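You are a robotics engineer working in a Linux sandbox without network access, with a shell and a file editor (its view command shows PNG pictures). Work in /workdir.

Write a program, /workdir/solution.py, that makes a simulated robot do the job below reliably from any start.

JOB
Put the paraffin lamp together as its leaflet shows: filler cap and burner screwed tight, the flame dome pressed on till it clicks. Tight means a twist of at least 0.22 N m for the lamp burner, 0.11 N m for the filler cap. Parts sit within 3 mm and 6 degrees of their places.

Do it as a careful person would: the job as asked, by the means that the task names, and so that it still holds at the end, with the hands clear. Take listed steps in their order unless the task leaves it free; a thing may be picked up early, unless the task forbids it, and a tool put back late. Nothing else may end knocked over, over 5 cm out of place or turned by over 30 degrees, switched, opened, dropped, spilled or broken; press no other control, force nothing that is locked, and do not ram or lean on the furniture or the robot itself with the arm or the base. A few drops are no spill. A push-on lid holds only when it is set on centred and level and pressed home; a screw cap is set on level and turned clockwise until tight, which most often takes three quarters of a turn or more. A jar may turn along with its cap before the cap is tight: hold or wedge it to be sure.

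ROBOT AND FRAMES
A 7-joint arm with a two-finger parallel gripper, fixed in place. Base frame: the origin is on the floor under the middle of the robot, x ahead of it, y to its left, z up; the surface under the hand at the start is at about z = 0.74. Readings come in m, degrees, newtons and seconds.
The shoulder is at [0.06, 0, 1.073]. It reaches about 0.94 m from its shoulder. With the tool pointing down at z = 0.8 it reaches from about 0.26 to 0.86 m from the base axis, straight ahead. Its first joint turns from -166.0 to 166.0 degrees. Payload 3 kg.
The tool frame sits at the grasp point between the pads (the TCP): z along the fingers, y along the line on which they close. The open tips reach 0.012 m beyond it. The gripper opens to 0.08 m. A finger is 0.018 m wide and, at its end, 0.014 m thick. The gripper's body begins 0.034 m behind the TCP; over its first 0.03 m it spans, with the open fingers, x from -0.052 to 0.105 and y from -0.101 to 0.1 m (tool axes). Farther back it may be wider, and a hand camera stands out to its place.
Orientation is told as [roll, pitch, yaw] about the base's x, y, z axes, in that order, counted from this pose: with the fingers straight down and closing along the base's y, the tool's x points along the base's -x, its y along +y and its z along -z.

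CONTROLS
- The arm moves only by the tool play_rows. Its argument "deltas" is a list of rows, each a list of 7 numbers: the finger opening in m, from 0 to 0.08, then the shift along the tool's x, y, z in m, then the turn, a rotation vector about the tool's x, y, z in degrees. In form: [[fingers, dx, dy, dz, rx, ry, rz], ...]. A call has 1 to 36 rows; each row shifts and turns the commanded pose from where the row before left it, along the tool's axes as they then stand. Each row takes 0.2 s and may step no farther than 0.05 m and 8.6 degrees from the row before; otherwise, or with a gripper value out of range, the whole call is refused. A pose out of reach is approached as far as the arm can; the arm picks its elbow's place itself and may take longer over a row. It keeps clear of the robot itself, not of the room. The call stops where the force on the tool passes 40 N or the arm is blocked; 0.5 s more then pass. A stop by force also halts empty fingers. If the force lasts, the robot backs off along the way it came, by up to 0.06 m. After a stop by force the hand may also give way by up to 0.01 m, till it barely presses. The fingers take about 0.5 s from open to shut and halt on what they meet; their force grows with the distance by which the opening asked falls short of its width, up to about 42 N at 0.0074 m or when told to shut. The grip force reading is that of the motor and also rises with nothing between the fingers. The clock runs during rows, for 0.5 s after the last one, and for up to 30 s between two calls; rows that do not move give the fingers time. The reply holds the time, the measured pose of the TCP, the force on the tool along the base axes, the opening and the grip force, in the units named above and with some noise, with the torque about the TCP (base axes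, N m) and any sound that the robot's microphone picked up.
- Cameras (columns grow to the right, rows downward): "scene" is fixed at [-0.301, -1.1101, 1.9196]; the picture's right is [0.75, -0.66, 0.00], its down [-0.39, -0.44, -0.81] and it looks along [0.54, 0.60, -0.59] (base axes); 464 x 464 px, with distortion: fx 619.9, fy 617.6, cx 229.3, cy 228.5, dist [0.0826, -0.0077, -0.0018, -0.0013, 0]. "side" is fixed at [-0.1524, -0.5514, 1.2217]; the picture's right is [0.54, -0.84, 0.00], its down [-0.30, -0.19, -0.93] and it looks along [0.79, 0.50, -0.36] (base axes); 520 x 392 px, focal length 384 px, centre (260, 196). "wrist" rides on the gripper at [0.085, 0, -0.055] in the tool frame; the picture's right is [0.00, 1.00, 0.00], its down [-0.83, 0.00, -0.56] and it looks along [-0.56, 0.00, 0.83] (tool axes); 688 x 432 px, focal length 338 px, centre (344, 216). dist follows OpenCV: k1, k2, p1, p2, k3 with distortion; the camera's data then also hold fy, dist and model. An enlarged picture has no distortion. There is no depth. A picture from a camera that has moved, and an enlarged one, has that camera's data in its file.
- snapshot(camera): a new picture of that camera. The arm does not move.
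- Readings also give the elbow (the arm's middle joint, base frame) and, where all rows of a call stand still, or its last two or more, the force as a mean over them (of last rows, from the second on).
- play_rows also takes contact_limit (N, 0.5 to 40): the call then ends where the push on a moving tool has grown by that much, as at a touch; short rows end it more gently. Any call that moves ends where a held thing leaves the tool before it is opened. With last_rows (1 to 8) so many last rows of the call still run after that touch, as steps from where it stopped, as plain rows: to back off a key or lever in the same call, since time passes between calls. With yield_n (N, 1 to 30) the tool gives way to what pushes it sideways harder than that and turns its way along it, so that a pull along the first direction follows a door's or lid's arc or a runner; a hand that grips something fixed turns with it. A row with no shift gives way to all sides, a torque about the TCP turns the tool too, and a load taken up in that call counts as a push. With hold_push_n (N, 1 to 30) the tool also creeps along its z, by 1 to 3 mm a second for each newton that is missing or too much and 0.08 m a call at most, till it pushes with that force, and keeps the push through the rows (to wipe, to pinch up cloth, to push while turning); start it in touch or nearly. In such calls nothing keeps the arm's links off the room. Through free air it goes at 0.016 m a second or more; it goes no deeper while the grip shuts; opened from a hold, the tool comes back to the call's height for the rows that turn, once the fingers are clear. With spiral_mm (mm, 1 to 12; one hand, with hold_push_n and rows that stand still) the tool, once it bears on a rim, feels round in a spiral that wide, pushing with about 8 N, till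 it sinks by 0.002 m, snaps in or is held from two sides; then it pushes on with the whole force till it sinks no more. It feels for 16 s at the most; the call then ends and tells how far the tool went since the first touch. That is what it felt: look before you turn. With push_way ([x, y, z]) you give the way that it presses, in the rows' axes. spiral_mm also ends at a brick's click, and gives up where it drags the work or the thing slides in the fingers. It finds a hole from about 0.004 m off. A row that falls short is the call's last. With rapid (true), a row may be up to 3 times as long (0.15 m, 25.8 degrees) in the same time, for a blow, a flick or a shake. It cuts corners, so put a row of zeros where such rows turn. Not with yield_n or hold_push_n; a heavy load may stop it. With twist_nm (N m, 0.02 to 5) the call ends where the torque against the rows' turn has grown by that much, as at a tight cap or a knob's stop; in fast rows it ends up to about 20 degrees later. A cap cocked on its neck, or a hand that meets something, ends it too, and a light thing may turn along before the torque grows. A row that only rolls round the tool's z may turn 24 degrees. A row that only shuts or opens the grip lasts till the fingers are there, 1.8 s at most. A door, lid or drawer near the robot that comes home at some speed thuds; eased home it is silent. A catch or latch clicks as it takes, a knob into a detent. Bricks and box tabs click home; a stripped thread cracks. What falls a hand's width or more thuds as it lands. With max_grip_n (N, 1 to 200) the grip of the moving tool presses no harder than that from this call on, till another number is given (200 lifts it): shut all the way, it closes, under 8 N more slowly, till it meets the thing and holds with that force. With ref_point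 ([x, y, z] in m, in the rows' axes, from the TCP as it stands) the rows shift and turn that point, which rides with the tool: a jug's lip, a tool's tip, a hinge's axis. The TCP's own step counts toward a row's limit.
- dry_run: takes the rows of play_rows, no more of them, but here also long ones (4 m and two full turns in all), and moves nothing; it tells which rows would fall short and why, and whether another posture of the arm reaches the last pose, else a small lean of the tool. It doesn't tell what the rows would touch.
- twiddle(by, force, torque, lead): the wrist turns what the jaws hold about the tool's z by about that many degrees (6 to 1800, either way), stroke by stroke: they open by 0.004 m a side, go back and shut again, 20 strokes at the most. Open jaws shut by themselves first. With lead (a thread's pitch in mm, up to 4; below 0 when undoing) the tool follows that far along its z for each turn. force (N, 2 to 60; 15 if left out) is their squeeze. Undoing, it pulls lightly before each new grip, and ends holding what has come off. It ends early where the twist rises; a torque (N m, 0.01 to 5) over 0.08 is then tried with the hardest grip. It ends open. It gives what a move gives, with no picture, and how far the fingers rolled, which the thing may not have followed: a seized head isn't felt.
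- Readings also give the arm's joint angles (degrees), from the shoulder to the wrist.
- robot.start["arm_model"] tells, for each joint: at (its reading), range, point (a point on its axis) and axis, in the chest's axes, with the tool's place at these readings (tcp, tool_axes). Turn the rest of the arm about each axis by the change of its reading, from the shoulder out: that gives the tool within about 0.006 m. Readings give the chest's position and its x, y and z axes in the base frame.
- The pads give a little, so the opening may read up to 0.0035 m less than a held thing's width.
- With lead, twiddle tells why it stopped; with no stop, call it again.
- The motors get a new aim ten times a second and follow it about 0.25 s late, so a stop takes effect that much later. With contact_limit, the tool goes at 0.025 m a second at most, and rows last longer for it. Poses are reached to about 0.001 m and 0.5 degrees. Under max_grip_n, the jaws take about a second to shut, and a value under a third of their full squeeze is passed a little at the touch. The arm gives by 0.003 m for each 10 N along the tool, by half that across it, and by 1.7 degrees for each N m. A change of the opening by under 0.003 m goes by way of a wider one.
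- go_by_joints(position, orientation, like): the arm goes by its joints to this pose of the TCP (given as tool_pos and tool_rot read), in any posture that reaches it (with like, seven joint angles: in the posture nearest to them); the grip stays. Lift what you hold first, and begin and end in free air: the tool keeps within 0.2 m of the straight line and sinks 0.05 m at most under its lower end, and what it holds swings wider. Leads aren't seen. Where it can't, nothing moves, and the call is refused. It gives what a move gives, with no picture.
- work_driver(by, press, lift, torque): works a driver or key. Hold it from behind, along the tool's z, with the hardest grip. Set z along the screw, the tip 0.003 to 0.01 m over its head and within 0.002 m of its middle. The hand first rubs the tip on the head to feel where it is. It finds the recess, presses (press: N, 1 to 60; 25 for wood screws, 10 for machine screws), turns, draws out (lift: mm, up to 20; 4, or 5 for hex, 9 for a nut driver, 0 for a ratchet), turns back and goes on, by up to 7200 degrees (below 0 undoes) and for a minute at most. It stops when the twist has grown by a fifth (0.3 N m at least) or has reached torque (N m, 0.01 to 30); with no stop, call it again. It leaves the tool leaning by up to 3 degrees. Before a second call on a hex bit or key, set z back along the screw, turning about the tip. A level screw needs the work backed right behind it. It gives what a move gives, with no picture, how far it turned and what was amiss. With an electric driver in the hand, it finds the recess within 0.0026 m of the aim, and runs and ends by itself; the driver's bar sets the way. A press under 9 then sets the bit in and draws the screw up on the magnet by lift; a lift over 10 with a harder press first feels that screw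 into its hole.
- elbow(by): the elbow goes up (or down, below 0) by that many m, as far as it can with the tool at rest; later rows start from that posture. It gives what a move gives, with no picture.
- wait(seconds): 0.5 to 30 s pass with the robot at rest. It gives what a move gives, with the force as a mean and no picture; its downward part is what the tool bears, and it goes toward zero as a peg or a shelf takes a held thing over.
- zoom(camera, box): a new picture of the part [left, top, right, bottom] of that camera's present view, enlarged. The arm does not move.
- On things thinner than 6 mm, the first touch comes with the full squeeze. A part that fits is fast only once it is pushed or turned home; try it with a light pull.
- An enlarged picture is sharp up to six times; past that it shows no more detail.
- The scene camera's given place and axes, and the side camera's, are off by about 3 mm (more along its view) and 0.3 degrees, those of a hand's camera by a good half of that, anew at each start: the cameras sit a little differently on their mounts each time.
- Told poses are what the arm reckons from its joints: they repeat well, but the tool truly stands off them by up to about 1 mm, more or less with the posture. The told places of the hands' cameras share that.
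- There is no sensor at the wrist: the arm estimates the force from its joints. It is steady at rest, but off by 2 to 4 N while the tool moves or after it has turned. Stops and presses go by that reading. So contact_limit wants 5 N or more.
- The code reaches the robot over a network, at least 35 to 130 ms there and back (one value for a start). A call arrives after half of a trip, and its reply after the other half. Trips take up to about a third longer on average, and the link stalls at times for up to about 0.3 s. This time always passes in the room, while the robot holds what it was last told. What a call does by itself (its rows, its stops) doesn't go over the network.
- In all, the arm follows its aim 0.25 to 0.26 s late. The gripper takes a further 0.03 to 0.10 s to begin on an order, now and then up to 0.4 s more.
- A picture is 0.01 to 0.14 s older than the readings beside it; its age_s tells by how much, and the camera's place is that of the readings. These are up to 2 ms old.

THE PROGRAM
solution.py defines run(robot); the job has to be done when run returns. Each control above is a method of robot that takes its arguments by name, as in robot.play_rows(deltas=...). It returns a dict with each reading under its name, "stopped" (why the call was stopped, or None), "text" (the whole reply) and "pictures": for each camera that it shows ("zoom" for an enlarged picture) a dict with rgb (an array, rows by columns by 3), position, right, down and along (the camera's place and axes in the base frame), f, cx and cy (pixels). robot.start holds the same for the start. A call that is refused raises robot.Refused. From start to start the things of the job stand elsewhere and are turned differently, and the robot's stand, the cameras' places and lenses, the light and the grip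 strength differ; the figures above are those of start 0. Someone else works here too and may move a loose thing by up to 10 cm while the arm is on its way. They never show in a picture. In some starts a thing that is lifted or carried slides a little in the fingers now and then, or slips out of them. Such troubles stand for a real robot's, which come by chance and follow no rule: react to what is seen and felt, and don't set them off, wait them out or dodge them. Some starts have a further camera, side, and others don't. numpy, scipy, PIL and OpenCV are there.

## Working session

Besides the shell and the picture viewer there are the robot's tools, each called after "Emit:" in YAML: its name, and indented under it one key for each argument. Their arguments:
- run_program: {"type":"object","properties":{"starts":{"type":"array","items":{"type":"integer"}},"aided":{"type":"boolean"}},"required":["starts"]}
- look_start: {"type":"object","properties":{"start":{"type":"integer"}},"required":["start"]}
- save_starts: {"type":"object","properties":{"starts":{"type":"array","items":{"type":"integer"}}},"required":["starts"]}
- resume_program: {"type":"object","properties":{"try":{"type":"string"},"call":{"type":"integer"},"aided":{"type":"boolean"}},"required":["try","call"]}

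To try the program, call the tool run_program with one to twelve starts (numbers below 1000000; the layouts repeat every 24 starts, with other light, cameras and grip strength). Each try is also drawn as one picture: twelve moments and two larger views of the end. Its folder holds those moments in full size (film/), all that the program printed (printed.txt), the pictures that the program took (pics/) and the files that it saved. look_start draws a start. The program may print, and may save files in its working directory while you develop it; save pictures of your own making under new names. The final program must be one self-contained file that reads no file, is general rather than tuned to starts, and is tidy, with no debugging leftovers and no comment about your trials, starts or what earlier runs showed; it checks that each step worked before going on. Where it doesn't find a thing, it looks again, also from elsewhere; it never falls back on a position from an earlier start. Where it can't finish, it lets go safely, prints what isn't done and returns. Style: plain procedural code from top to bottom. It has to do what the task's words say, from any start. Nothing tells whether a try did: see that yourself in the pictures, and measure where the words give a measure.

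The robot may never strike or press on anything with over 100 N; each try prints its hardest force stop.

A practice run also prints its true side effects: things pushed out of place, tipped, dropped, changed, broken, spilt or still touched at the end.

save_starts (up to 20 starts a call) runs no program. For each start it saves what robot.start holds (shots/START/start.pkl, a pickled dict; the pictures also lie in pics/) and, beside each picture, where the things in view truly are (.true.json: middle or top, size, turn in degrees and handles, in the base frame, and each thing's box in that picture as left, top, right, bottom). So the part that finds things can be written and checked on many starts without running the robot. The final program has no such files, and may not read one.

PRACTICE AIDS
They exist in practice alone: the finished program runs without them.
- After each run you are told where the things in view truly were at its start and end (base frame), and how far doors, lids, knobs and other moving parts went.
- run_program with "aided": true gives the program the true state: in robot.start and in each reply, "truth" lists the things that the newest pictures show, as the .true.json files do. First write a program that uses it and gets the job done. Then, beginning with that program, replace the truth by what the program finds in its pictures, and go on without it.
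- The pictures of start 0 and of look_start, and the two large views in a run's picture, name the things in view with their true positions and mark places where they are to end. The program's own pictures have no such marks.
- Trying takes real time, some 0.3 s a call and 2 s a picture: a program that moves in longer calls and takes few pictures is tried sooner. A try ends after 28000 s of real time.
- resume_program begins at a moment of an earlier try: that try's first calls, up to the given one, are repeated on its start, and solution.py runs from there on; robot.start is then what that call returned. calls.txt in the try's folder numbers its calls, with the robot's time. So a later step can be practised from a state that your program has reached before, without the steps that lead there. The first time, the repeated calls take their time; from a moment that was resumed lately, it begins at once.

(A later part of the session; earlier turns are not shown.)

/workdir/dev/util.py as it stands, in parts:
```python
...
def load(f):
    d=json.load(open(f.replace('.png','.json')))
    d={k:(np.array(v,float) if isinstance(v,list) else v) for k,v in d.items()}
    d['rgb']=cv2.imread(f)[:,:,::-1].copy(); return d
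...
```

Emit:
run_program:
  starts: [0,1,2,3,4,5,6,7,8,9,10,11]
  aided: true

```text
start 0: the program ran to its end; ended at 24 s after 18 calls; force stops 0; side effects: none; picture: runs/011_start0/film.png
truly, at the start (base frame, m): lamp tank middle [0.835, 0.095, 0.78], turned -95.0 degrees; wick tube middle [0.695, -0.204, 0.78], turned 178.0 degrees; shade ring middle [0.558, -0.034, 0.746], turned -96.0 degrees; lamp chimney middle [0.911, -0.101, 0.807], turned 113.0 degrees; lamp shade middle [0.598, 0.313, 0.782], turned -147.0 degrees; filler cap middle [0.67, -0.47, 0.749], turned 44.0 degrees; lamp burner middle [0.534, -0.3, 0.799], turned -62.0 degrees; flame dome middle [0.67, -0.13, 0.757], turned -54.0 degrees; wooden wick holder middle [0.515, -0.265, 0.768], turned -62.0 degrees
truly, at the end (base frame, m): lamp tank middle [0.835, 0.095, 0.78], turned -95.0 degrees; wick tube middle [0.695, -0.204, 0.78], turned 178.0 degrees; shade ring middle [0.558, -0.034, 0.746], turned -96.0 degrees; lamp chimney middle [0.911, -0.101, 0.807], turned 113.0 degrees; lamp shade middle [0.598, 0.313, 0.782], turned -147.0 degrees; filler cap middle [0.67, -0.47, 0.749], turned 44.0 degrees; lamp burner middle [0.534, -0.3, 0.799], turned -62.0 degrees; flame dome middle [0.67, -0.13, 0.757], turned -54.0 degrees; wooden wick holder middle [0.515, -0.265, 0.768], turned -62.0 degrees
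32.9 None

start 1: the program ran to its end; ended at 24 s after 18 calls; force stops 0; side effects: none; picture: runs/011_start1/film.png
truly, at the start (base frame, m): lamp tank middle [0.662, -0.142, 0.78], turned 179.0 degrees; wick tube middle [0.773, -0.265, 0.78], turned 79.0 degrees; shade ring middle [0.653, 0.029, 0.746], turned -22.0 degrees; lamp chimney middle [0.761, -0.371, 0.807], turned 81.0 degrees; lamp shade middle [0.693, 0.232, 0.782], turned 28.0 degrees; filler cap middle [0.8, -0.041, 0.749], turned 67.0 degrees; lamp burner middle [0.627, -0.38, 0.799], turned -75.0 degrees; flame dome middle [0.832, -0.148, 0.757], turned 115.0 degrees
truly, at the end (base frame, m): lamp tank middle [0.662, -0.142, 0.78], turned 179.0 degrees; wick tube middle [0.773, -0.265, 0.78], turned 79.0 degrees; shade ring middle [0.653, 0.029, 0.746], turned -22.0 degrees; lamp chimney middle [0.761, -0.371, 0.807], turned 81.0 degrees; lamp shade middle [0.693, 0.232, 0.782], turned 28.0 degrees; filler cap middle [0.8, -0.041, 0.749], turned 67.0 degrees; lamp burner middle [0.627, -0.38, 0.799], turned -75.0 degrees; flame dome middle [0.832, -0.148, 0.757], turned 115.0 degrees; wooden wick holder middle [0.616, -0.342, 0.768], turned -75.0 degrees
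21.0 None

start 2: the program ran to its end; ended at 24 s after 18 calls; force stops 0; side effects: none; picture: runs/011_start2/film.png
truly, at the start (base frame, m): lamp tank middle [0.665, -0.044, 0.78], turned 171.0 degrees; wick tube middle [0.639, -0.205, 0.78], turned -66.0 degrees; shade ring middle [0.583, 0.127, 0.746], turned 177.0 degrees; lamp chimney middle [0.459, -0.056, 0.807], turned -110.0 degrees; lamp shade middle [0.707, 0.416, 0.782], turned -122.0 degrees; filler cap middle [0.656, -0.279, 0.749], turned -97.0 degrees; lamp burner middle [0.532, -0.329, 0.799], turned -86.0 degrees; flame dome middle [0.313, -0.269, 0.757], turned 51.0 degrees
truly, at the end (base frame, m): lamp tank middle [0.665, -0.044, 0.78], turned 171.0 degrees; wick tube middle [0.639, -0.205, 0.78], turned -66.0 degrees; shade ring middle [0.583, 0.127, 0.746], turned 177.0 degrees; lamp chimney middle [0.459, -0.056, 0.807], turned -110.0 degrees; lamp shade middle [0.707, 0.416, 0.782], turned -122.0 degrees; filler cap middle [0.656, -0.279, 0.749], turned -97.0 degrees; lamp burner middle [0.532, -0.329, 0.799], turned -86.0 degrees; flame dome middle [0.313, -0.269, 0.757], turned 51.0 degrees; wooden wick holder middle [0.529, -0.289, 0.768], turned -86.0 degrees; lamp leaflet middle [0.9, -0.337, 0.873], turned -91.0 degrees
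21.0 {'name': 'lamp leaflet', 'centre': [0.9, -0.337, 0.873], 'size': [0.42, 0.193, 0.265], 'yaw': -91.0, 'tilt': 0, 'foot_top_z': [0.74, 1.005]}

start 3: the program ran to its end; ended at 23 s after 18 calls; force stops 0; side effects: none; picture: runs/011_start3/film.png
truly, at the start (base frame, m): lamp tank middle [0.617, -0.135, 0.78], turned -116.0 degrees; wick tube middle [0.683, -0.286, 0.78], turned -81.0 degrees; shade ring middle [0.566, 0.099, 0.746], turned 23.0 degrees; lamp chimney middle [0.729, 0.031, 0.807], turned 46.0 degrees; lamp shade middle [0.697, 0.3, 0.782], turned 133.0 degrees; filler cap middle [0.708, -0.388, 0.749], turned 177.0 degrees; lamp burner middle [0.497, -0.415, 0.799], turned -55.0 degrees; flame dome middle [0.794, -0.059, 0.757], turned 122.0 degrees
truly, at the end (base frame, m): lamp tank middle [0.617, -0.135, 0.78], turned -116.0 degrees; wick tube middle [0.683, -0.286, 0.78], turned -81.0 degrees; shade ring middle [0.566, 0.099, 0.746], turned 23.0 degrees; lamp chimney middle [0.729, 0.031, 0.807], turned 46.0 degrees; lamp shade middle [0.697, 0.3, 0.782], turned 133.0 degrees; filler cap middle [0.708, -0.388, 0.749], turned 177.0 degrees; lamp burner middle [0.497, -0.415, 0.799], turned -55.0 degrees; flame dome middle [0.794, -0.059, 0.757], turned 122.0 degrees; wooden wick holder middle [0.474, -0.382, 0.768], turned -55.0 degrees
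32.0 None

start 4: the program ran to its end; ended at 23 s after 18 calls; force stops 0; side effects: none; picture: runs/011_start4/film.png
truly, at the start (base frame, m): lamp tank middle [0.718, -0.301, 0.78], turned 86.0 degrees; wick tube middle [0.753, -0.51, 0.78], turned -23.0 degrees; shade ring middle [0.49, -0.133, 0.746], turned -84.0 degrees; lamp chimney middle [0.676, -0.167, 0.807], turned -77.0 degrees; lamp shade middle [0.796, 0.061, 0.782], turned 71.0 degrees; filler cap middle [0.657, -0.514, 0.749], turned -15.0 degrees; lamp burner middle [0.476, -0.447, 0.799], turned -113.0 degrees; flame dome middle [0.832, -0.128, 0.757], turned 13.0 degrees; wooden wick holder middle [0.491, -0.41, 0.768], turned -113.0 degrees
truly, at the end (base frame, m): lamp tank middle [0.718, -0.301, 0.78], turned 86.0 degrees; wick tube middle [0.753, -0.51, 0.78], turned -23.0 degrees; shade ring middle [0.49, -0.133, 0.746], turned -84.0 degrees; lamp chimney middle [0.676, -0.167, 0.807], turned -77.0 degrees; lamp shade middle [0.796, 0.061, 0.782], turned 71.0 degrees; filler cap middle [0.657, -0.514, 0.749], turned -15.0 degrees; lamp burner middle [0.476, -0.447, 0.799], turned -113.0 degrees; flame dome middle [0.832, -0.128, 0.757], turned 13.0 degrees; wooden wick holder middle [0.491, -0.41, 0.768], turned -113.0 degrees
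27.6 None

start 5: the program ran to its end; ended at 24 s after 18 calls; force stops 0; side effects: none; picture: runs/011_start5/film.png
truly, at the start (base frame, m): lamp tank middle [0.673, 0.029, 0.78], turned 1.0 degrees; wick tube middle [0.57, -0.257, 0.78], turned 51.0 degrees; shade ring middle [0.472, 0.142, 0.746], turned 143.0 degrees; lamp chimney middle [0.686, 0.182, 0.807], turned 99.0 degrees; lamp shade middle [0.739, 0.387, 0.782], turned -171.0 degrees; filler cap middle [0.6, -0.091, 0.749], turned -82.0 degrees; lamp burner middle [0.687, -0.285, 0.799], turned -84.0 degrees; flame dome middle [0.53, -0.1, 0.757], turned 71.0 degrees
truly, at the end (base frame, m): lamp tank middle [0.673, 0.029, 0.78], turned 1.0 degrees; wick tube middle [0.57, -0.257, 0.78], turned 51.0 degrees; shade ring middle [0.472, 0.142, 0.746], turned 143.0 degrees; lamp chimney middle [0.686, 0.182, 0.807], turned 99.0 degrees; lamp shade middle [0.739, 0.387, 0.782], turned -171.0 degrees; filler cap middle [0.6, -0.091, 0.749], turned -82.0 degrees; lamp burner middle [0.687, -0.285, 0.799], turned -84.0 degrees; flame dome middle [0.53, -0.1, 0.757], turned 71.0 degrees; wooden wick holder middle [0.682, -0.245, 0.768], turned -84.0 degrees
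20.7 {'name': 'lamp leaflet', 'centre': [0.953, -0.129, 0.873], 'size': [0.42, 0.193, 0.265], 'yaw': -87.0, 'tilt': 0, 'foot_top_z': [0.74, 1.005]}

start 6: the program ran to its end; ended at 22 s after 18 calls; force stops 0; side effects: none; picture: runs/011_start6/film.png
truly, at the start (base frame, m): lamp tank middle [0.622, -0.017, 0.78], turned -141.0 degrees; wick tube middle [0.766, -0.348, 0.78], turned 71.0 degrees; shade ring middle [0.579, 0.233, 0.746], turned -174.0 degrees; lamp chimney middle [0.885, 0.025, 0.807], turned -153.0 degrees; lamp shade middle [0.768, 0.207, 0.782], turned -19.0 degrees; filler cap middle [0.587, -0.175, 0.749], turned 106.0 degrees; lamp burner middle [0.683, -0.353, 0.799], turned -89.0 degrees; flame dome middle [0.915, -0.061, 0.757], turned 153.0 degrees
truly, at the end (base frame, m): lamp tank middle [0.622, -0.017, 0.78], turned -141.0 degrees; wick tube middle [0.766, -0.348, 0.78], turned 71.0 degrees; shade ring middle [0.579, 0.233, 0.746], turned -174.0 degrees; lamp chimney middle [0.885, 0.025, 0.807], turned -153.0 degrees; lamp shade middle [0.768, 0.207, 0.782], turned -19.0 degrees; filler cap middle [0.587, -0.175, 0.749], turned 106.0 degrees; lamp burner middle [0.683, -0.353, 0.799], turned -89.0 degrees; flame dome middle [0.915, -0.061, 0.757], turned 153.0 degrees; wooden wick holder middle [0.683, -0.313, 0.768], turned -89.0 degrees
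30.6 None

start 7: the program ran to its end; ended at 22 s after 18 calls; force stops 0; side effects: none; picture: runs/011_start7/film.png
truly, at the start (base frame, m): lamp tank middle [0.531, -0.101, 0.78], turned -78.0 degrees; wick tube middle [0.492, -0.52, 0.78], turned -150.0 degrees; shade ring middle [0.738, -0.135, 0.746], turned 20.0 degrees; lamp chimney middle [0.781, 0.054, 0.807], turned 13.0 degrees; lamp shade middle [0.65, 0.121, 0.782], turned 136.0 degrees; filler cap middle [0.406, -0.275, 0.749], turned -35.0 degrees; lamp burner middle [0.69, -0.417, 0.799], turned -107.0 degrees; flame dome middle [0.837, -0.354, 0.757], turned 143.0 degrees
truly, at the end (base frame, m): lamp tank middle [0.531, -0.101, 0.78], turned -78.0 degrees; wick tube middle [0.492, -0.52, 0.78], turned -150.0 degrees; shade ring middle [0.738, -0.135, 0.746], turned 20.0 degrees; lamp chimney middle [0.781, 0.054, 0.807], turned 13.0 degrees; lamp shade middle [0.65, 0.121, 0.782], turned 136.0 degrees; filler cap middle [0.406, -0.275, 0.749], turned -35.0 degrees; lamp burner middle [0.69, -0.417, 0.799], turned -107.0 degrees; flame dome middle [0.837, -0.354, 0.757], turned 143.0 degrees; wooden wick holder middle [0.702, -0.379, 0.768], turned -107.0 degrees
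18.0 None

start 8: the program ran to its end; ended at 23 s after 18 calls; force stops 0; side effects: none; picture: runs/011_start8/film.png
truly, at the start (base frame, m): lamp tank middle [0.572, -0.002, 0.78], turned -9.0 degrees; wick tube middle [0.501, -0.4, 0.78], turned 6.0 degrees; shade ring middle [0.794, 0.076, 0.746], turned -92.0 degrees; lamp chimney middle [0.629, 0.167, 0.807], turned 17.0 degrees; lamp shade middle [0.694, 0.383, 0.782], turned -109.0 degrees; filler cap middle [0.721, -0.048, 0.749], turned 76.0 degrees; lamp burner middle [0.436, -0.234, 0.799], turned -96.0 degrees; flame dome middle [0.521, 0.136, 0.757], turned -138.0 degrees; wooden wick holder middle [0.44, -0.194, 0.768], turned -96.0 degrees
truly, at the end (base frame, m): lamp tank middle [0.572, -0.002, 0.78], turned -9.0 degrees; wick tube middle [0.501, -0.4, 0.78], turned 6.0 degrees; shade ring middle [0.794, 0.076, 0.746], turned -92.0 degrees; lamp chimney middle [0.629, 0.167, 0.807], turned 17.0 degrees; lamp shade middle [0.694, 0.383, 0.782], turned -109.0 degrees; filler cap middle [0.721, -0.048, 0.749], turned 76.0 degrees; lamp burner middle [0.436, -0.234, 0.799], turned -96.0 degrees; flame dome middle [0.521, 0.136, 0.757], turned -138.0 degrees; lamp leaflet middle [0.764, -0.346, 0.873], turned -71.0 degrees; wooden wick holder middle [0.44, -0.194, 0.768], turned -96.0 degrees
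26.5 {'name': 'lamp leaflet', 'centre': [0.764, -0.346, 0.873], 'size': [0.42, 0.193, 0.265], 'yaw': -71.0, 'tilt': 0, 'foot_top_z': [0.74, 1.005]}

start 9: the program ran to its end; ended at 22 s after 18 calls; force stops 0; side effects: none; picture: runs/011_start9/film.png
truly, at the start (base frame, m): lamp tank middle [0.756, -0.202, 0.78], turned 180.0 degrees; wick tube middle [0.779, -0.515, 0.78], turned 150.0 degrees; shade ring middle [0.485, -0.077, 0.746], turned -64.0 degrees; lamp chimney middle [0.786, 0.007, 0.807], turned -170.0 degrees; lamp shade middle [0.833, 0.154, 0.782], turned 63.0 degrees; filler cap middle [0.855, -0.03, 0.749], turned 116.0 degrees; lamp burner middle [0.656, -0.427, 0.799], turned -101.0 degrees; flame dome middle [0.613, -0.189, 0.757], turned -8.0 degrees
truly, at the end (base frame, m): lamp tank middle [0.756, -0.202, 0.78], turned 180.0 degrees; wick tube middle [0.779, -0.515, 0.78], turned 150.0 degrees; shade ring middle [0.485, -0.077, 0.746], turned -64.0 degrees; lamp chimney middle [0.786, 0.007, 0.807], turned -170.0 degrees; lamp shade middle [0.833, 0.154, 0.782], turned 63.0 degrees; filler cap middle [0.855, -0.03, 0.749], turned 116.0 degrees; lamp burner middle [0.656, -0.427, 0.799], turned -101.0 degrees; flame dome middle [0.613, -0.189, 0.757], turned -8.0 degrees; wooden wick holder middle [0.664, -0.388, 0.768], turned -101.0 degrees
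31.2 None

start 10: the program ran to its end; ended at 24 s after 18 calls; force stops 0; side effects: none; picture: runs/011_start10/film.png
truly, at the start (base frame, m): lamp tank middle [0.677, -0.148, 0.78], turned -123.0 degrees; wick tube middle [0.674, -0.445, 0.78], turned 63.0 degrees; shade ring middle [0.571, 0.074, 0.746], turned -73.0 degrees; lamp chimney middle [0.9, 0.034, 0.807], turned -64.0 degrees; lamp shade middle [0.62, 0.291, 0.782], turned -42.0 degrees; filler cap middle [0.806, -0.438, 0.749], turned -2.0 degrees; lamp burner middle [0.574, -0.44, 0.799], turned -66.0 degrees; flame dome middle [0.523, -0.112, 0.757], turned 172.0 degrees; wooden wick holder middle [0.557, -0.404, 0.768], turned -66.0 degrees
truly, at the end (base frame, m): lamp tank middle [0.677, -0.148, 0.78], turned -123.0 degrees; wick tube middle [0.674, -0.445, 0.78], turned 63.0 degrees; shade ring middle [0.571, 0.074, 0.746], turned -73.0 degrees; lamp chimney middle [0.9, 0.034, 0.807], turned -64.0 degrees; lamp shade middle [0.62, 0.291, 0.782], turned -42.0 degrees; filler cap middle [0.806, -0.438, 0.749], turned -2.0 degrees; lamp burner middle [0.574, -0.44, 0.799], turned -66.0 degrees; flame dome middle [0.523, -0.112, 0.757], turned 172.0 degrees; wooden wick holder middle [0.557, -0.404, 0.768], turned -66.0 degrees
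17.3 None

start 11: the program ran to its end; ended at 24 s after 18 calls; force stops 0; side effects: none; picture: runs/011_start11/film.png
truly, at the start (base frame, m): lamp tank middle [0.778, -0.009, 0.78], turned 10.0 degrees; wick tube middle [0.685, -0.163, 0.78], turned -53.0 degrees; shade ring middle [0.541, -0.058, 0.746], turned 2.0 degrees; lamp chimney middle [0.732, 0.189, 0.807], turned -70.0 degrees; lamp shade middle [0.779, 0.322, 0.782], turned 138.0 degrees; filler cap middle [0.763, -0.153, 0.749], turned -160.0 degrees; lamp burner middle [0.626, -0.4, 0.799], turned -118.0 degrees; flame dome middle [0.889, -0.196, 0.757], turned -41.0 degrees
truly, at the end (base frame, m): lamp tank middle [0.778, -0.009, 0.78], turned 10.0 degrees; wick tube middle [0.685, -0.163, 0.78], turned -53.0 degrees; shade ring middle [0.541, -0.058, 0.746], turned 2.0 degrees; lamp chimney middle [0.732, 0.189, 0.807], turned -70.0 degrees; lamp shade middle [0.779, 0.322, 0.782], turned 138.0 degrees; filler cap middle [0.763, -0.153, 0.749], turned -160.0 degrees; lamp burner middle [0.626, -0.4, 0.799], turned -118.0 degrees; flame dome middle [0.889, -0.196, 0.757], turned -41.0 degrees; wooden wick holder middle [0.644, -0.364, 0.768], turned -118.0 degrees
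25.5 None
```

```bash
cd /workdir; ls; ls dev runs
```

```text
dev
mont.py
pics
runs
shots
solution.py
start0
tmp
dev:
ba.py
ba2.py
e1.py
e2.py
e3.py
e4.py
e5.py
e6.py
exp_base.py
exp_help.py
lib0.py
m1.py
p0_head.py
p1_arm.py
rev.py
util.py

runs:
002_start0
003_start3
004_start5
005_start5
006_start5
007_start5
008_start5
009_start5
010_start5
011_start0
011_start1
011_start10
011_start11
011_start2
011_start3
011_start4
011_start5
011_start6
011_start7
011_start8
011_start9
```

```bash
cd /workdir; cat dev/p0_head.py dev/p1_arm.py dev/exp_base.py dev/exp_help.py dev/e6.py
```

```text
import cv2
import numpy as np
from scipy.spatial.transform import Rotation

TABLE = 0.74
UP = np.array([0.0, 0.0, 1.0])
DOWN = np.diag([-1.0, 1.0, -1.0])

state = {}


# ---------------------------------------------------------------- arm geometry

def turn(vector):
    return Rotation.from_rotvec(vector).as_matrix()


def tool_axes(yaw, pitch=0.0):
    """Tool axes for a heading and a lean; a positive lean raises the hand camera."""
    return Rotation.from_euler("yz", [pitch, yaw], degrees=True).as_matrix() @ DOWN


def chain(angles):
    """Joint places, joint axes, TCP and tool axes for each row of joint angles."""
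    model = state["model"]
    change = np.radians(np.atleast_2d(angles) - model["at"])
    R = np.tile(np.eye(3), (len(change), 1, 1))
    shift = np.tile(state["chest"], (len(change), 1))
    places, axes = [], []
    for j in range(7):
        places.append(R @ model["point"][j] + shift)
        axes.append(R @ model["axis"][j])
        step = turn(axes[j] * change[:, j:j + 1])
        shift = np.einsum("nij,nj->ni", step, shift - places[j]) + places[j]
        R = step @ R
    return np.stack(places, 1), np.stack(axes, 1), R @ model["tcp"] + shift, R @ model["tool_axes"].T


def bearing(p):
    """Direction of places from the shoulder, in degrees."""
    d = np.asarray(p)[..., :2] - state["shoulder"][:2]
    return np.degrees(np.arctan2(d[..., 1], d[..., 0]))


def solve(p, R, seed=None):
    """Joint angles for rows of tool poses, and whether each is reached with room to spare.

    Without a seed the arm is kept upright; with one it stays near that posture."""
    p, R = np.reshape(p, (-1, 3)), np.reshape(R, (-1, 3, 3))
    low, high = state["model"]["range"].T
    low, high = np.maximum(low + 6, [-100, -90, -90, 38, -150, -30, -360]), np.minimum(high - 6, 360)
    if seed is None:
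        seed = np.tile([0.0, 10, 0, 110, 0, 55, 0], (len(p), 1))
        seed[:, 0] = bearing(p)
        yaw = np.degrees(np.arctan2(-R[:, 0, 1], R[:, 1, 1]))
        seed[:, 6] = (seed[:, 0] - yaw + 225) % 360 - 225
    q = np.clip(np.broadcast_to(seed, (len(p), 7)), low, high)
    home = q.copy()
    for step in range(45):
        places, axes, tcp, now = chain(q)
        miss = np.hstack([p - tcp, 0.3 * Rotation.from_matrix(R @ now.transpose(0, 2, 1)).as_rotvec()])
        J = np.concatenate([np.cross(axes, tcp[:, None] - places), 0.3 * axes], 2)
        inverse = J @ np.linalg.inv(J.transpose(0, 2, 1) @ J + 1e-4 * np.eye(6))
        wish = 0.15 * (home - q) * [0, 0, 1, 0, 0.3, 0, 0]
        wish += np.maximum(low + 10 - q, 0) - np.maximum(q - high + 10, 0)
        wish = np.radians(wish) * (step < 35)
        change = wish + np.einsum("nij,nj->ni", inverse, miss - np.einsum("nji,nj->ni", J, wish))
        change *= np.minimum(1, 0.3 / (np.abs(change).max(1, keepdims=True) + 1e-9))
        q = np.clip(q + np.degrees(change), low, high)
    return q, np.linalg.norm(miss, axis=1) < 5e-4


# ---------------------------------------------------------------- moving

def call(name, **arguments):
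    reply = getattr(state["robot"], name)(**arguments)
    if "tool_pos" in reply:
        state["reading"] = reply
    return reply


def tool():
    reading = state["reading"]
    return np.array(reading["tool_pos"]), Rotation.from_euler("xyz", reading["tool_rot"], degrees=True).as_matrix() @ DOWN


def joints():
    return np.array(state["reading"]["joint angles"], float)


def glide(p, R=None, step=0.02, **options):
    """Move the tool along a straight line, in rows of at most `step`; tells why it stopped, if it did."""
    start, now = tool()
    swing = np.zeros(3) if R is None else Rotation.from_matrix(now.T @ R).as_rotvec()
    count = int(max(1, np.ceil(np.linalg.norm(p - start) / step), np.ceil(np.degrees(np.linalg.norm(swing)) / 6)))
    rows = [[state["opening"], *((p - start) / count @ now @ turn(swing * k / count)), *np.degrees(swing / count)]
            for k in range(count)]
    for first in range(0, count, 36):
        stopped = call("play_rows", deltas=np.array(rows[first:first + 36]).tolist(), **options)["stopped"]
        if stopped:
            return stopped
    return None


def settle(p, R):
    """Take out the small lag that is left after a move."""
    for _ in range(4):
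        at, now = tool()
        swing = Rotation.from_matrix(now.T @ R).as_rotvec()
        if np.linalg.norm(p - at) < 0.0003 and np.linalg.norm(swing[:2]) < 0.0035:
            return
        glide(at + 0.7 * (p - at), now @ turn(0.7 * swing))


def set_fingers(opening, **options):
    state["opening"] = opening
    return call("play_rows", deltas=[[opening, 0, 0, 0, 0, 0, 0]] * 2, **options)


def jump(q):
    """Go by the joints to the posture q."""
    _, _, p, R = chain(q)
    angles = Rotation.from_matrix(R[0] @ DOWN).as_euler("xyz", degrees=True)
    return call("go_by_joints", position=p[0].tolist(), orientation=angles.tolist(), like=q.tolist())
import pickle
TRUTH={}
_call=call
def call(name,**a):
    r=_call(name,**a)
    for t in r.get('truth') or []: TRUTH[t['name']]=t
    return r
def begin(robot):
    import os
    state.update(robot=robot,reading=robot.start,opening=0.08 if robot.start['width']>0.078 else 0.0,chest=np.array(robot.start['chest position']))
    m=robot.start.get('arm_model')
    state['model']={k:np.array(v,float) for k,v in m.items()}
    state['shoulder']=state['model']['point'][0]+state['chest']
    for t in robot.start.get('truth') or []: TRUTH[t['name']]=t
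def say(tag=''):
    r=state['reading']
    print(tag,'t',r.get('clock'),'p',r.get('tool_pos'),r.get('tool_rot'),'F',r.get('mean force',r.get('force')),'T',r.get('wrist_torque'),'w',r.get('width'),r.get('finger_force'),r.get('stopped'), {k:v for k,v in r.items() if k not in('clock','tool_pos','tool_rot','force','mean force','wrist_torque','width','finger_force','stopped','text','pictures','truth','joint angles','elbow','chest position','chest axes','arm_model',"joints allow a turn about the tool's z of")})
def hop(p,R):
    q,ok=solve(p,R)
    if not ok[0]: print('IK fail',p)
    jump(q[0]); settle(np.array(p),R)
def zoom_fixed(cam,P,rad):
    c=state['robot'].start['pictures'][cam]; H,W=c['rgb'].shape[:2]; d=P-c['position']
    u=np.array([c['cx']+c['f']*(d@c['right'])/(d@c['along']),c['cy']+c['f']*(d@c['down'])/(d@c['along'])])
    h=c['f']*rad/np.linalg.norm(d); w=h*W/H; u=np.clip(u,[w,h],[W-w,H-h])
    return call('zoom',camera=cam,box=[int(u[0]-w),int(u[1]-h),int(u[0]+w),int(u[1]+h)])
def at(name,z): return np.array([*TRUTH[name]['centre'][:2],TABLE+z])
def pick(name,z,w,yaw,pitch=0):
    R=tool_axes(yaw,pitch); p=at(name,z)
    hop(p+0.12*UP,R); set_fingers(w); glide(p+.03*UP,R); settle(p+.03*UP,R); glide(p,step=.005); set_fingers(0.); say('grip '+name)
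    glide(p+.14*UP); say('lifted')
def say(tag=''):
    r=state['reading']
    print(tag,r.get('tool_pos'),r.get('tool_rot'),'F',r.get('mean force',r.get('force')),'Tz',r.get('wrist_torque')[2],'w',r.get('width'),(r.get('stopped') or '')[:60], {k:v for k,v in r.items() if k not in('clock','tool_pos','tool_rot','force','mean force','wrist_torque','width','finger_force','stopped','text','pictures','truth','joint angles','elbow','chest position','chest axes','arm_model',"joints allow a turn about the tool's z of") and not k.startswith('stopped')} or '')
def screw(w,tw,y0=190):
    for s in range(4):
        for k in range(6):
            call('play_rows',deltas=[[0,0,0,0,0,0,8]]*6,hold_push_n=10,twist_nm=tw); say('turn')
            if state['reading']['stopped']: return
        set_fingers(w); p=tool()[0]; glide(p,tool_axes(30)); glide(p,tool_axes(120)); glide(p,tool_axes(y0)); settle(p,tool_axes(y0)); set_fingers(0.)
def down(p,R,depth):
    hop(p+.05*UP,R); glide(p,R); settle(p,R)
    glide(p-depth*UP,step=.0015,contact_limit=7); say('down'); 
def show(name):
    p=np.array([.5,-.15,1.0]); hop(p,tool_axes(60,60)); zoom_fixed('side',p,.045); hop(p,tool_axes(0))
SURVEY=[(0.38,1.15,25,0,-5),(0.38,1.15,-8,0,-5),(0.38,1.15,-40,0,-5),(0.48,1.16,-35,0,25),(0.48,1.16,15,0,25),(0.62,1.13,20,180,40),(0.62,1.13,-8,180,40),(0.62,1.13,-35,180,40)]
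def run(robot):
    begin(robot); set_fingers(0.004); log=[]
    for r,z,az,dy,pitch in SURVEY:
        p=np.array([.06+r*np.cos(np.radians(az)),r*np.sin(np.radians(az)),z]); q,ok=solve(p,tool_axes(az+dy,pitch)); jump(q[0])
        pic=call('snapshot',camera='wrist')['pictures']['wrist']; log.append((pic,tool(),state['reading']['width']))
        if not ok[0]: print('fail',r,z,az)
    r=set_fingers(0.); print(r['finger_force'],TRUTH.get('lamp leaflet'))
    pickle.dump((TRUTH,log),open('survey.pkl','wb'))
```

```bash
cd /workdir; cat dev/rev.py dev/ba2.py dev/util.py; cat mont.py
```

```text
import numpy as np, cv2
from scipy.ndimage import map_coordinates
def hidden(V,P,eye):
    """Which points P (part frame) the body with profile V hides from eye."""
    a,b=V[:-1],V[1:]
    d=eye-P; d=d/np.linalg.norm(d,axis=1,keepdims=True)
    dz=b[:,1]-a[:,1]; dz=np.where(np.abs(dz)<1e-6,1e-6,dz)
    m=(b[:,0]-a[:,0])/dz
    r0=a[:,0]+m*(P[:,2:]-a[:,1]); r1=m*d[:,2:]
    A=(d[:,:2]**2).sum(1)[:,None]-r1**2
    B=(d[:,:2]*P[:,:2]).sum(1)[:,None]-r0*r1
    C=(P[:,:2]**2).sum(1)[:,None]-r0**2
    D=B*B-A*C; ok=D>0; sq=np.sqrt(np.abs(D)); out=np.zeros(len(P),bool)
    for s in (-1,1):
        t=(-B+s*sq)/A; u=(P[:,2:]+t*d[:,2:]-a[:,1])/dz
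        out|=(ok&(t>0.0006)&(u>=0)&(u<=1)).any(1)
    return out
def outline(V,eye,step):
    """returns k,t,phi,kind (0 rim,1 generator), sil flag"""
    seg=V[1:]-V[:-1]; L=np.linalg.norm(seg,axis=1); n=np.stack([seg[:,1],-seg[:,0]],1)/L[:,None]
    rho=np.hypot(*eye[:2]); ph0=np.arctan2(eye[1],eye[0]); out=[]
    for k in range(len(V)):
        r,z=V[k]
        if r<1e-3: continue
        ph=np.linspace(0,2*np.pi,max(12,int(2*np.pi*r/step)),endpoint=False)
        i,j=max(k-1,0),min(k,len(n)-1)
        f=[n[s,0]*(rho*np.cos(ph)-r)+n[s,1]*(eye[2]-z) for s in (i,j)]
        convex=n[i,0]*n[j,1]-n[i,1]*n[j,0]>0
        sharp=n[i]@n[j]<0.85 or i==j
        sil=(f[0]*f[1]<0)&convex
        if i==j: sil=f[0]>0
        m=sil|((f[0]>0)&(f[1]>0)&sharp)
        out+=[(j,float(k-j),p+ph0,0,s) for p,s in zip(ph[m],sil[m])]
    for k in range(len(n)):
        if n[k,0]<0.05: continue
        c=(n[k,0]*V[k,0]+n[k,1]*(V[k,1]-eye[2]))/(n[k,0]*rho+1e-9)
        if abs(c)>=1: continue
        N=int(L[k]*rho/np.linalg.norm(eye)/step+.5)
        for s in (-1,1):
            out+=[(k,(i+.5)/N,ph0+s*np.arccos(c),1,1) for i in range(N)]
    o=np.array(out)
    return o[~hidden(V,points(V,o)[0],eye)]
def points(V,o):
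    k=o[:,0].astype(int); t=o[:,1:2]; c,s=np.cos(o[:,2]),np.sin(o[:,2])
    rz=V[k]*(1-t)+V[k+1]*t; sg=V[k+1]-V[k]
    P=np.stack([rz[:,0]*c,rz[:,0]*s,rz[:,1]],1)
    T=np.where(o[:,3:4]==0,np.stack([-s,c,0*c],1),np.stack([sg[:,0]*c,sg[:,0]*s,sg[:,1]],1))
    return P,T/np.linalg.norm(T,axis=1,keepdims=True)
def edges(img,u,n,W):
    s=np.arange(-W-1,W+1.01,.5); t=np.stack([-n[:,1],n[:,0]],1)
    acc=0
    for o in (-1.5,0,1.5):
        q=(u+o*t)[:,None]+s[None,:,None]*n[:,None]
        acc=acc+cv2.remap(img,q[...,0].astype('f'),q[...,1].astype('f'),cv2.INTER_LINEAR,borderMode=cv2.BORDER_REPLICATE)
    g=np.linalg.norm(acc[:,2:]-acc[:,:-2],axis=2)/3; s=s[1:-1]
    pk=(g[:,1:-1]>=g[:,:-2])&(g[:,1:-1]>g[:,2:])
    sc=pk*np.minimum(g[:,1:-1],25)*np.exp(-.5*(s[1:-1]/(.7*W))**2)
    i=sc.argmax(1)+1; r=np.arange(len(u)); a,b,c=g[r,i-1],g[r,i],g[r,i+1]
    return s[i]+.5*.5*(a-c)/np.minimum(a-2*b+c,-1e-6), b*(sc.max(1)>0)
import sys,pickle; sys.path.insert(0,'/workdir/dev')
from util import *; from rev import *
from scipy.spatial.transform import Rotation as Rot
T,log=pickle.load(open('/workdir/runs/005_start5/views.pkl','rb'))
R0=np.diag([-1.,1.,-1.])
M={
'tank':('lamp tank',[(78,0),(78,4.5),(66,14),(68,18),(74.5,31),(76,48),(72,63),(67.5,67),(16.5,69),(16.5,78.8),(15.4,80),(12.3,80),(12.3,66)]),
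'spout':('lamp tank',[(8,67),(8,76),(7,77),(6.2,77),(0,77)]),
'cap':('filler cap',[(13.2,0),(13.2,15.4),(11.8,17),(0,17)]),
'wick':('wick tube',[(7.9,0),(7.9,39),(10.4,39),(10.4,49),(15.4,49),(15.4,51),(9.5,51.5),(9.5,74),(8.5,75),(7.5,75),(7.5,78),(0,78)]),
'burner':('lamp burner',[(29.5,55.5),(29.5,59.6),(26.2,60),(26.2,74.2),(25.4,75),(24.3,75),(23.3,74),(23.3,60),(10.4,60),(10.4,56)]),
'dome':('flame dome',[(17.2,0),(17.2,25),(14.8,31),(10.4,35),(7.3,35),(7.3,26)]),
'ring':('shade ring',[(57.3,0),(57.3,12.5),(54.6,12.5),(54.6,2.5),(48.5,2.5),(48.5,0)]),
'hub':('shade ring',[(29.6,0),(29.6,10.8),(27.2,10.8),(27.2,0)]),
'chimney':('lamp chimney',[(22.5,0),(22.5,17),(26.2,34),(26.1,43),(18.8,68),(17.9,79),(17.9,134.5),(15,134.5),(15,134)]),
'shade':('lamp shade',[(53.3,0),(53.3,13.5),(52.3,27),(48,42),(36.3,59.5),(25.2,68),(25.2,84),(22.2,84),(22.2,68)]),
}
V={k:np.array(v[1],float)/1000 for k,v in M.items()}; V0={k:v.copy() for k,v in V.items()}
C={k:np.array([*T[v[0]]['centre'][:2],.74]) for k,v in M.items()}; C['spout']+=[.055,.001,0]
idx={};N=7
for k in M: idx[k]=N; N+=2+V[k].size
vi=N; N+=3*len(log)
cal=np.zeros(7); off=np.zeros((len(log),3))
imgs=[cv2.GaussianBlur(l[4]['rgb'].astype('f'),(0,0),.7) for l in log]
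def fixed(i):
    R=Rot.from_euler('xyz',log[i][3]['tool_rot'],degrees=True).as_matrix()@R0
    D=Rot.from_rotvec(R@cal[3:6]).as_matrix(); p=dict(log[i][4])
    p['position']=p['position']+R@cal[:3]+off[i]
    for a in('right','down','along'): p[a]=D@p[a]
    return p,R
for it,(Wmm,free) in enumerate([(3,0),(2.5,0),(2,0),(1.5,0),(1.2,0),(1,0),(1.5,1),(1,1),(.8,1),(.6,1),(.5,1),(.4,1),(.4,1)]):
    H=np.zeros((N,N)); b=np.zeros(N); st={}
    for i,l in enumerate(log):
        pic,R=fixed(i)
        for name in M:
            if M[name][0]!=l[0]: continue
            v=V[name]; c=C[name]+[0,0,cal[6]]
            px=np.linalg.norm(pic['position']-c-[0,0,v[:,1].mean()])/pic['f']
            o=outline(v,pic['position']-c,px*4)
            if it<3: o=o[o[:,4]==1]
            P,Tn=points(v,o); P=P+c
            u=proj(pic,P); t=proj(pic,P+1e-4*Tn)-u; t/=np.linalg.norm(t,axis=1,keepdims=True); n=np.stack([-t[:,1],t[:,0]],1)
            m=(u>3).all(1)&(u<[685,429]).all(1); o,P,u,n=o[m],P[m],u[m],n[m]
            if len(P)<10: continue
            W=max(2,round(Wmm/1000/px)); d,g=edges(imgs[i],u-.5,n,W)
            G=np.stack([((proj(pic,P+1e-5*e)-u)*n).sum(1)/1e-5 for e in np.eye(3)],1)
            J=np.zeros((len(P),N)); j=idx[name]; J[:,j:j+2]=G[:,:2]; J[:,6]=G[:,2]
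            J[:,:3]=-G@R; J[:,3:6]=-np.cross(P-pic['position'],G)@R; J[:,vi+3*i:vi+3*i+3]=-G
            k=o[:,0].astype(int); gr=G[:,0]*np.cos(o[:,2])+G[:,1]*np.sin(o[:,2]); r=np.arange(len(P))
            for kk,w in((k,1-o[:,1]),(k+1,o[:,1])): J[r,j+2+2*kk]+=w*gr; J[r,j+3+2*kk]+=w*G[:,2]
            w=np.clip(g/8,0,1)**2/(1+(d/(.4*W))**2)*(px/1e-4*.2)**2
            H+=J.T@(J*w[:,None]); b+=J.T@(w*d); st.setdefault(name,[]).append(round(float(np.median(np.abs(d[g>4]))*px*1000),2))
    pw=np.zeros(N); cur=np.zeros(N); pw[:3]=1/.002; pw[3:6]=1/.004; pw[6]=1/.001; cur[:7]=cal; pw[vi:]=1/.0003; cur[vi:]=off.ravel()
    for k in M:
        j=idx[k]; pw[j:j+2]=10; pw[j+2:j+2+V[k].size]=1/.001 if free else 1e7; cur[j+2:j+2+V[k].size]=(V[k]-V0[k]).ravel()
        if k not in('spout',): pw[j+3]=1e7
    x=np.linalg.solve(H+np.diag(pw**2),b-pw**2*cur)
    cal+=x[:7]; off+=x[vi:].reshape(-1,3)
    for k in M: j=idx[k]; C[k][:2]+=x[j:j+2]; V[k]+=x[j+2:j+2+V[k].size].reshape(-1,2)
print('cal',(cal[:3]*1000).round(2),np.degrees(cal[3:6]).round(3),cal[6]*1000,'off rms',(off.std(0)*1000).round(2))
for k in M:
    print(k,[(round(float(a),1),round(float(b),1)) for a,b in V[k]*1000],((C[k][:2]-T[M[k][0]]['centre'][:2])*1000).round(1),st[k])
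def draw(i,names):
    pic,_=fixed(i); im=cv2.resize(pic['rgb'][:,:,::-1],None,fx=1.5,fy=1.5,interpolation=cv2.INTER_CUBIC)
    for k in names:
        c=C[k]+[0,0,cal[6]]; o=outline(V[k],pic['position']-c,np.linalg.norm(pic['position']-c)/pic['f']*7)
        for u,s in zip(proj(pic,points(V[k],o)[0]+c),o[:,4]): cv2.circle(im,(int(round(u[0]*12-4)),int(round(u[1]*12-4))),7,(255,0,255) if s else (255,255,0),-1,cv2.LINE_AA,3)
    return im[:,150:-150]
cv2.imwrite('/workdir/tmp/a.png',np.hstack([draw(0,['tank','spout']),draw(2,['tank'])]))
import numpy as np, cv2, json, glob, os
def load(f):
    d=json.load(open(f.replace('.png','.json')))
    d={k:(np.array(v,float) if isinstance(v,list) else v) for k,v in d.items()}
    d['rgb']=cv2.imread(f)[:,:,::-1].copy(); return d
def proj(pic,P):
    d=np.asarray(P,float)-pic['position']; z=d@pic['along']
    return np.stack([pic['cx']+pic['f']*(d@pic['right'])/z,pic['cy']+pic['f']*(d@pic['down'])/z],-1)
def ray(pic,u):
    u=np.asarray(u,float)
    return pic['along']+(u[...,:1]-pic['cx'])/pic['f']*pic['right']+(u[...,1:]-pic['cy'])/pic['f']*pic['down']
def onz(pic,u,z):
    d=ray(pic,u); return pic['position']+d*((z-pic['position'][2])/d[...,2:])
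import sys, cv2, numpy as np
def mont(files, cols, out, w=None):
    ims=[cv2.imread(f) for f in files]
    ims=[i for i in ims if i is not None]
    if w: ims=[cv2.resize(i,(w,int(i.shape[0]*w/i.shape[1])),interpolation=cv2.INTER_AREA if w<i.shape[1] else cv2.INTER_CUBIC) for i in ims]
    H=max(i.shape[0] for i in ims); W=max(i.shape[1] for i in ims)
    rows=(len(ims)+cols-1)//cols
    M=np.zeros((rows*H,cols*W,3),np.uint8)
    for k,i in enumerate(ims):
        r,c=divmod(k,cols); M[r*H:r*H+i.shape[0],c*W:c*W+i.shape[1]]=i
    cv2.imwrite(out,M)
if __name__=='__main__':
    out=sys.argv[1]; cols=int(sys.argv[2]); w=int(sys.argv[3])
    mont(sys.argv[4:],cols,out,w or None)
```

```bash
cd /workdir; cat > tmp/sv.py <<'E'
import pickle,sys,cv2,numpy as np
s=sys.argv[1]
T,log=pickle.load(open(f'/workdir/runs/011_start{s}/survey.pkl','rb'))
ims=[l[0]['rgb'][:,:,::-1] for l in log]+[np.zeros_like(log[0][0]['rgb'])]
M=np.vstack([np.hstack(ims[i*3:i*3+3]) for i in range(3)])
cv2.imwrite('/workdir/tmp/a.png',M)
for k,v in T.items(): print(k,v['centre'],v.get('yaw'),v.get('size'))
print({k:v for k,v in log[0][0].items() if k!='rgb'})
E
python3 tmp/sv.py 2
```

```text
lamp tank [0.665, -0.044, 0.78] 171.0 [0.156, 0.156, 0.08]
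wick tube [0.639, -0.205, 0.78] -66.0 [0.031, 0.031, 0.079]
shade ring [0.583, 0.127, 0.746] 177.0 [0.115, 0.115, 0.013]
lamp chimney [0.459, -0.056, 0.807] -110.0 [0.053, 0.053, 0.135]
lamp shade [0.707, 0.416, 0.782] -122.0 [0.106, 0.106, 0.084]
filler cap [0.656, -0.279, 0.749] -97.0 [0.027, 0.027, 0.017]
lamp burner [0.532, -0.329, 0.799] -86.0 [0.059, 0.059, 0.031]
flame dome [0.313, -0.269, 0.757] 51.0 [0.034, 0.034, 0.035]
wooden wick holder [0.529, -0.289, 0.768] -86.0 [0.17, 0.07, 0.055]
lamp leaflet [0.9, -0.337, 0.873] -91.0 [0.42, 0.193, 0.265]
{'position': array([0.3225, 0.1238, 1.1964]), 'right': array([-0.4261,  0.9046,  0.0014]), 'down': array([0.7019, 0.3296, 0.6315]), 'along': array([ 0.5708,  0.27  , -0.7754]), 'f': 337.7, 'cx': 344.0, 'cy': 216.0, 'age_s': 0.051}
```

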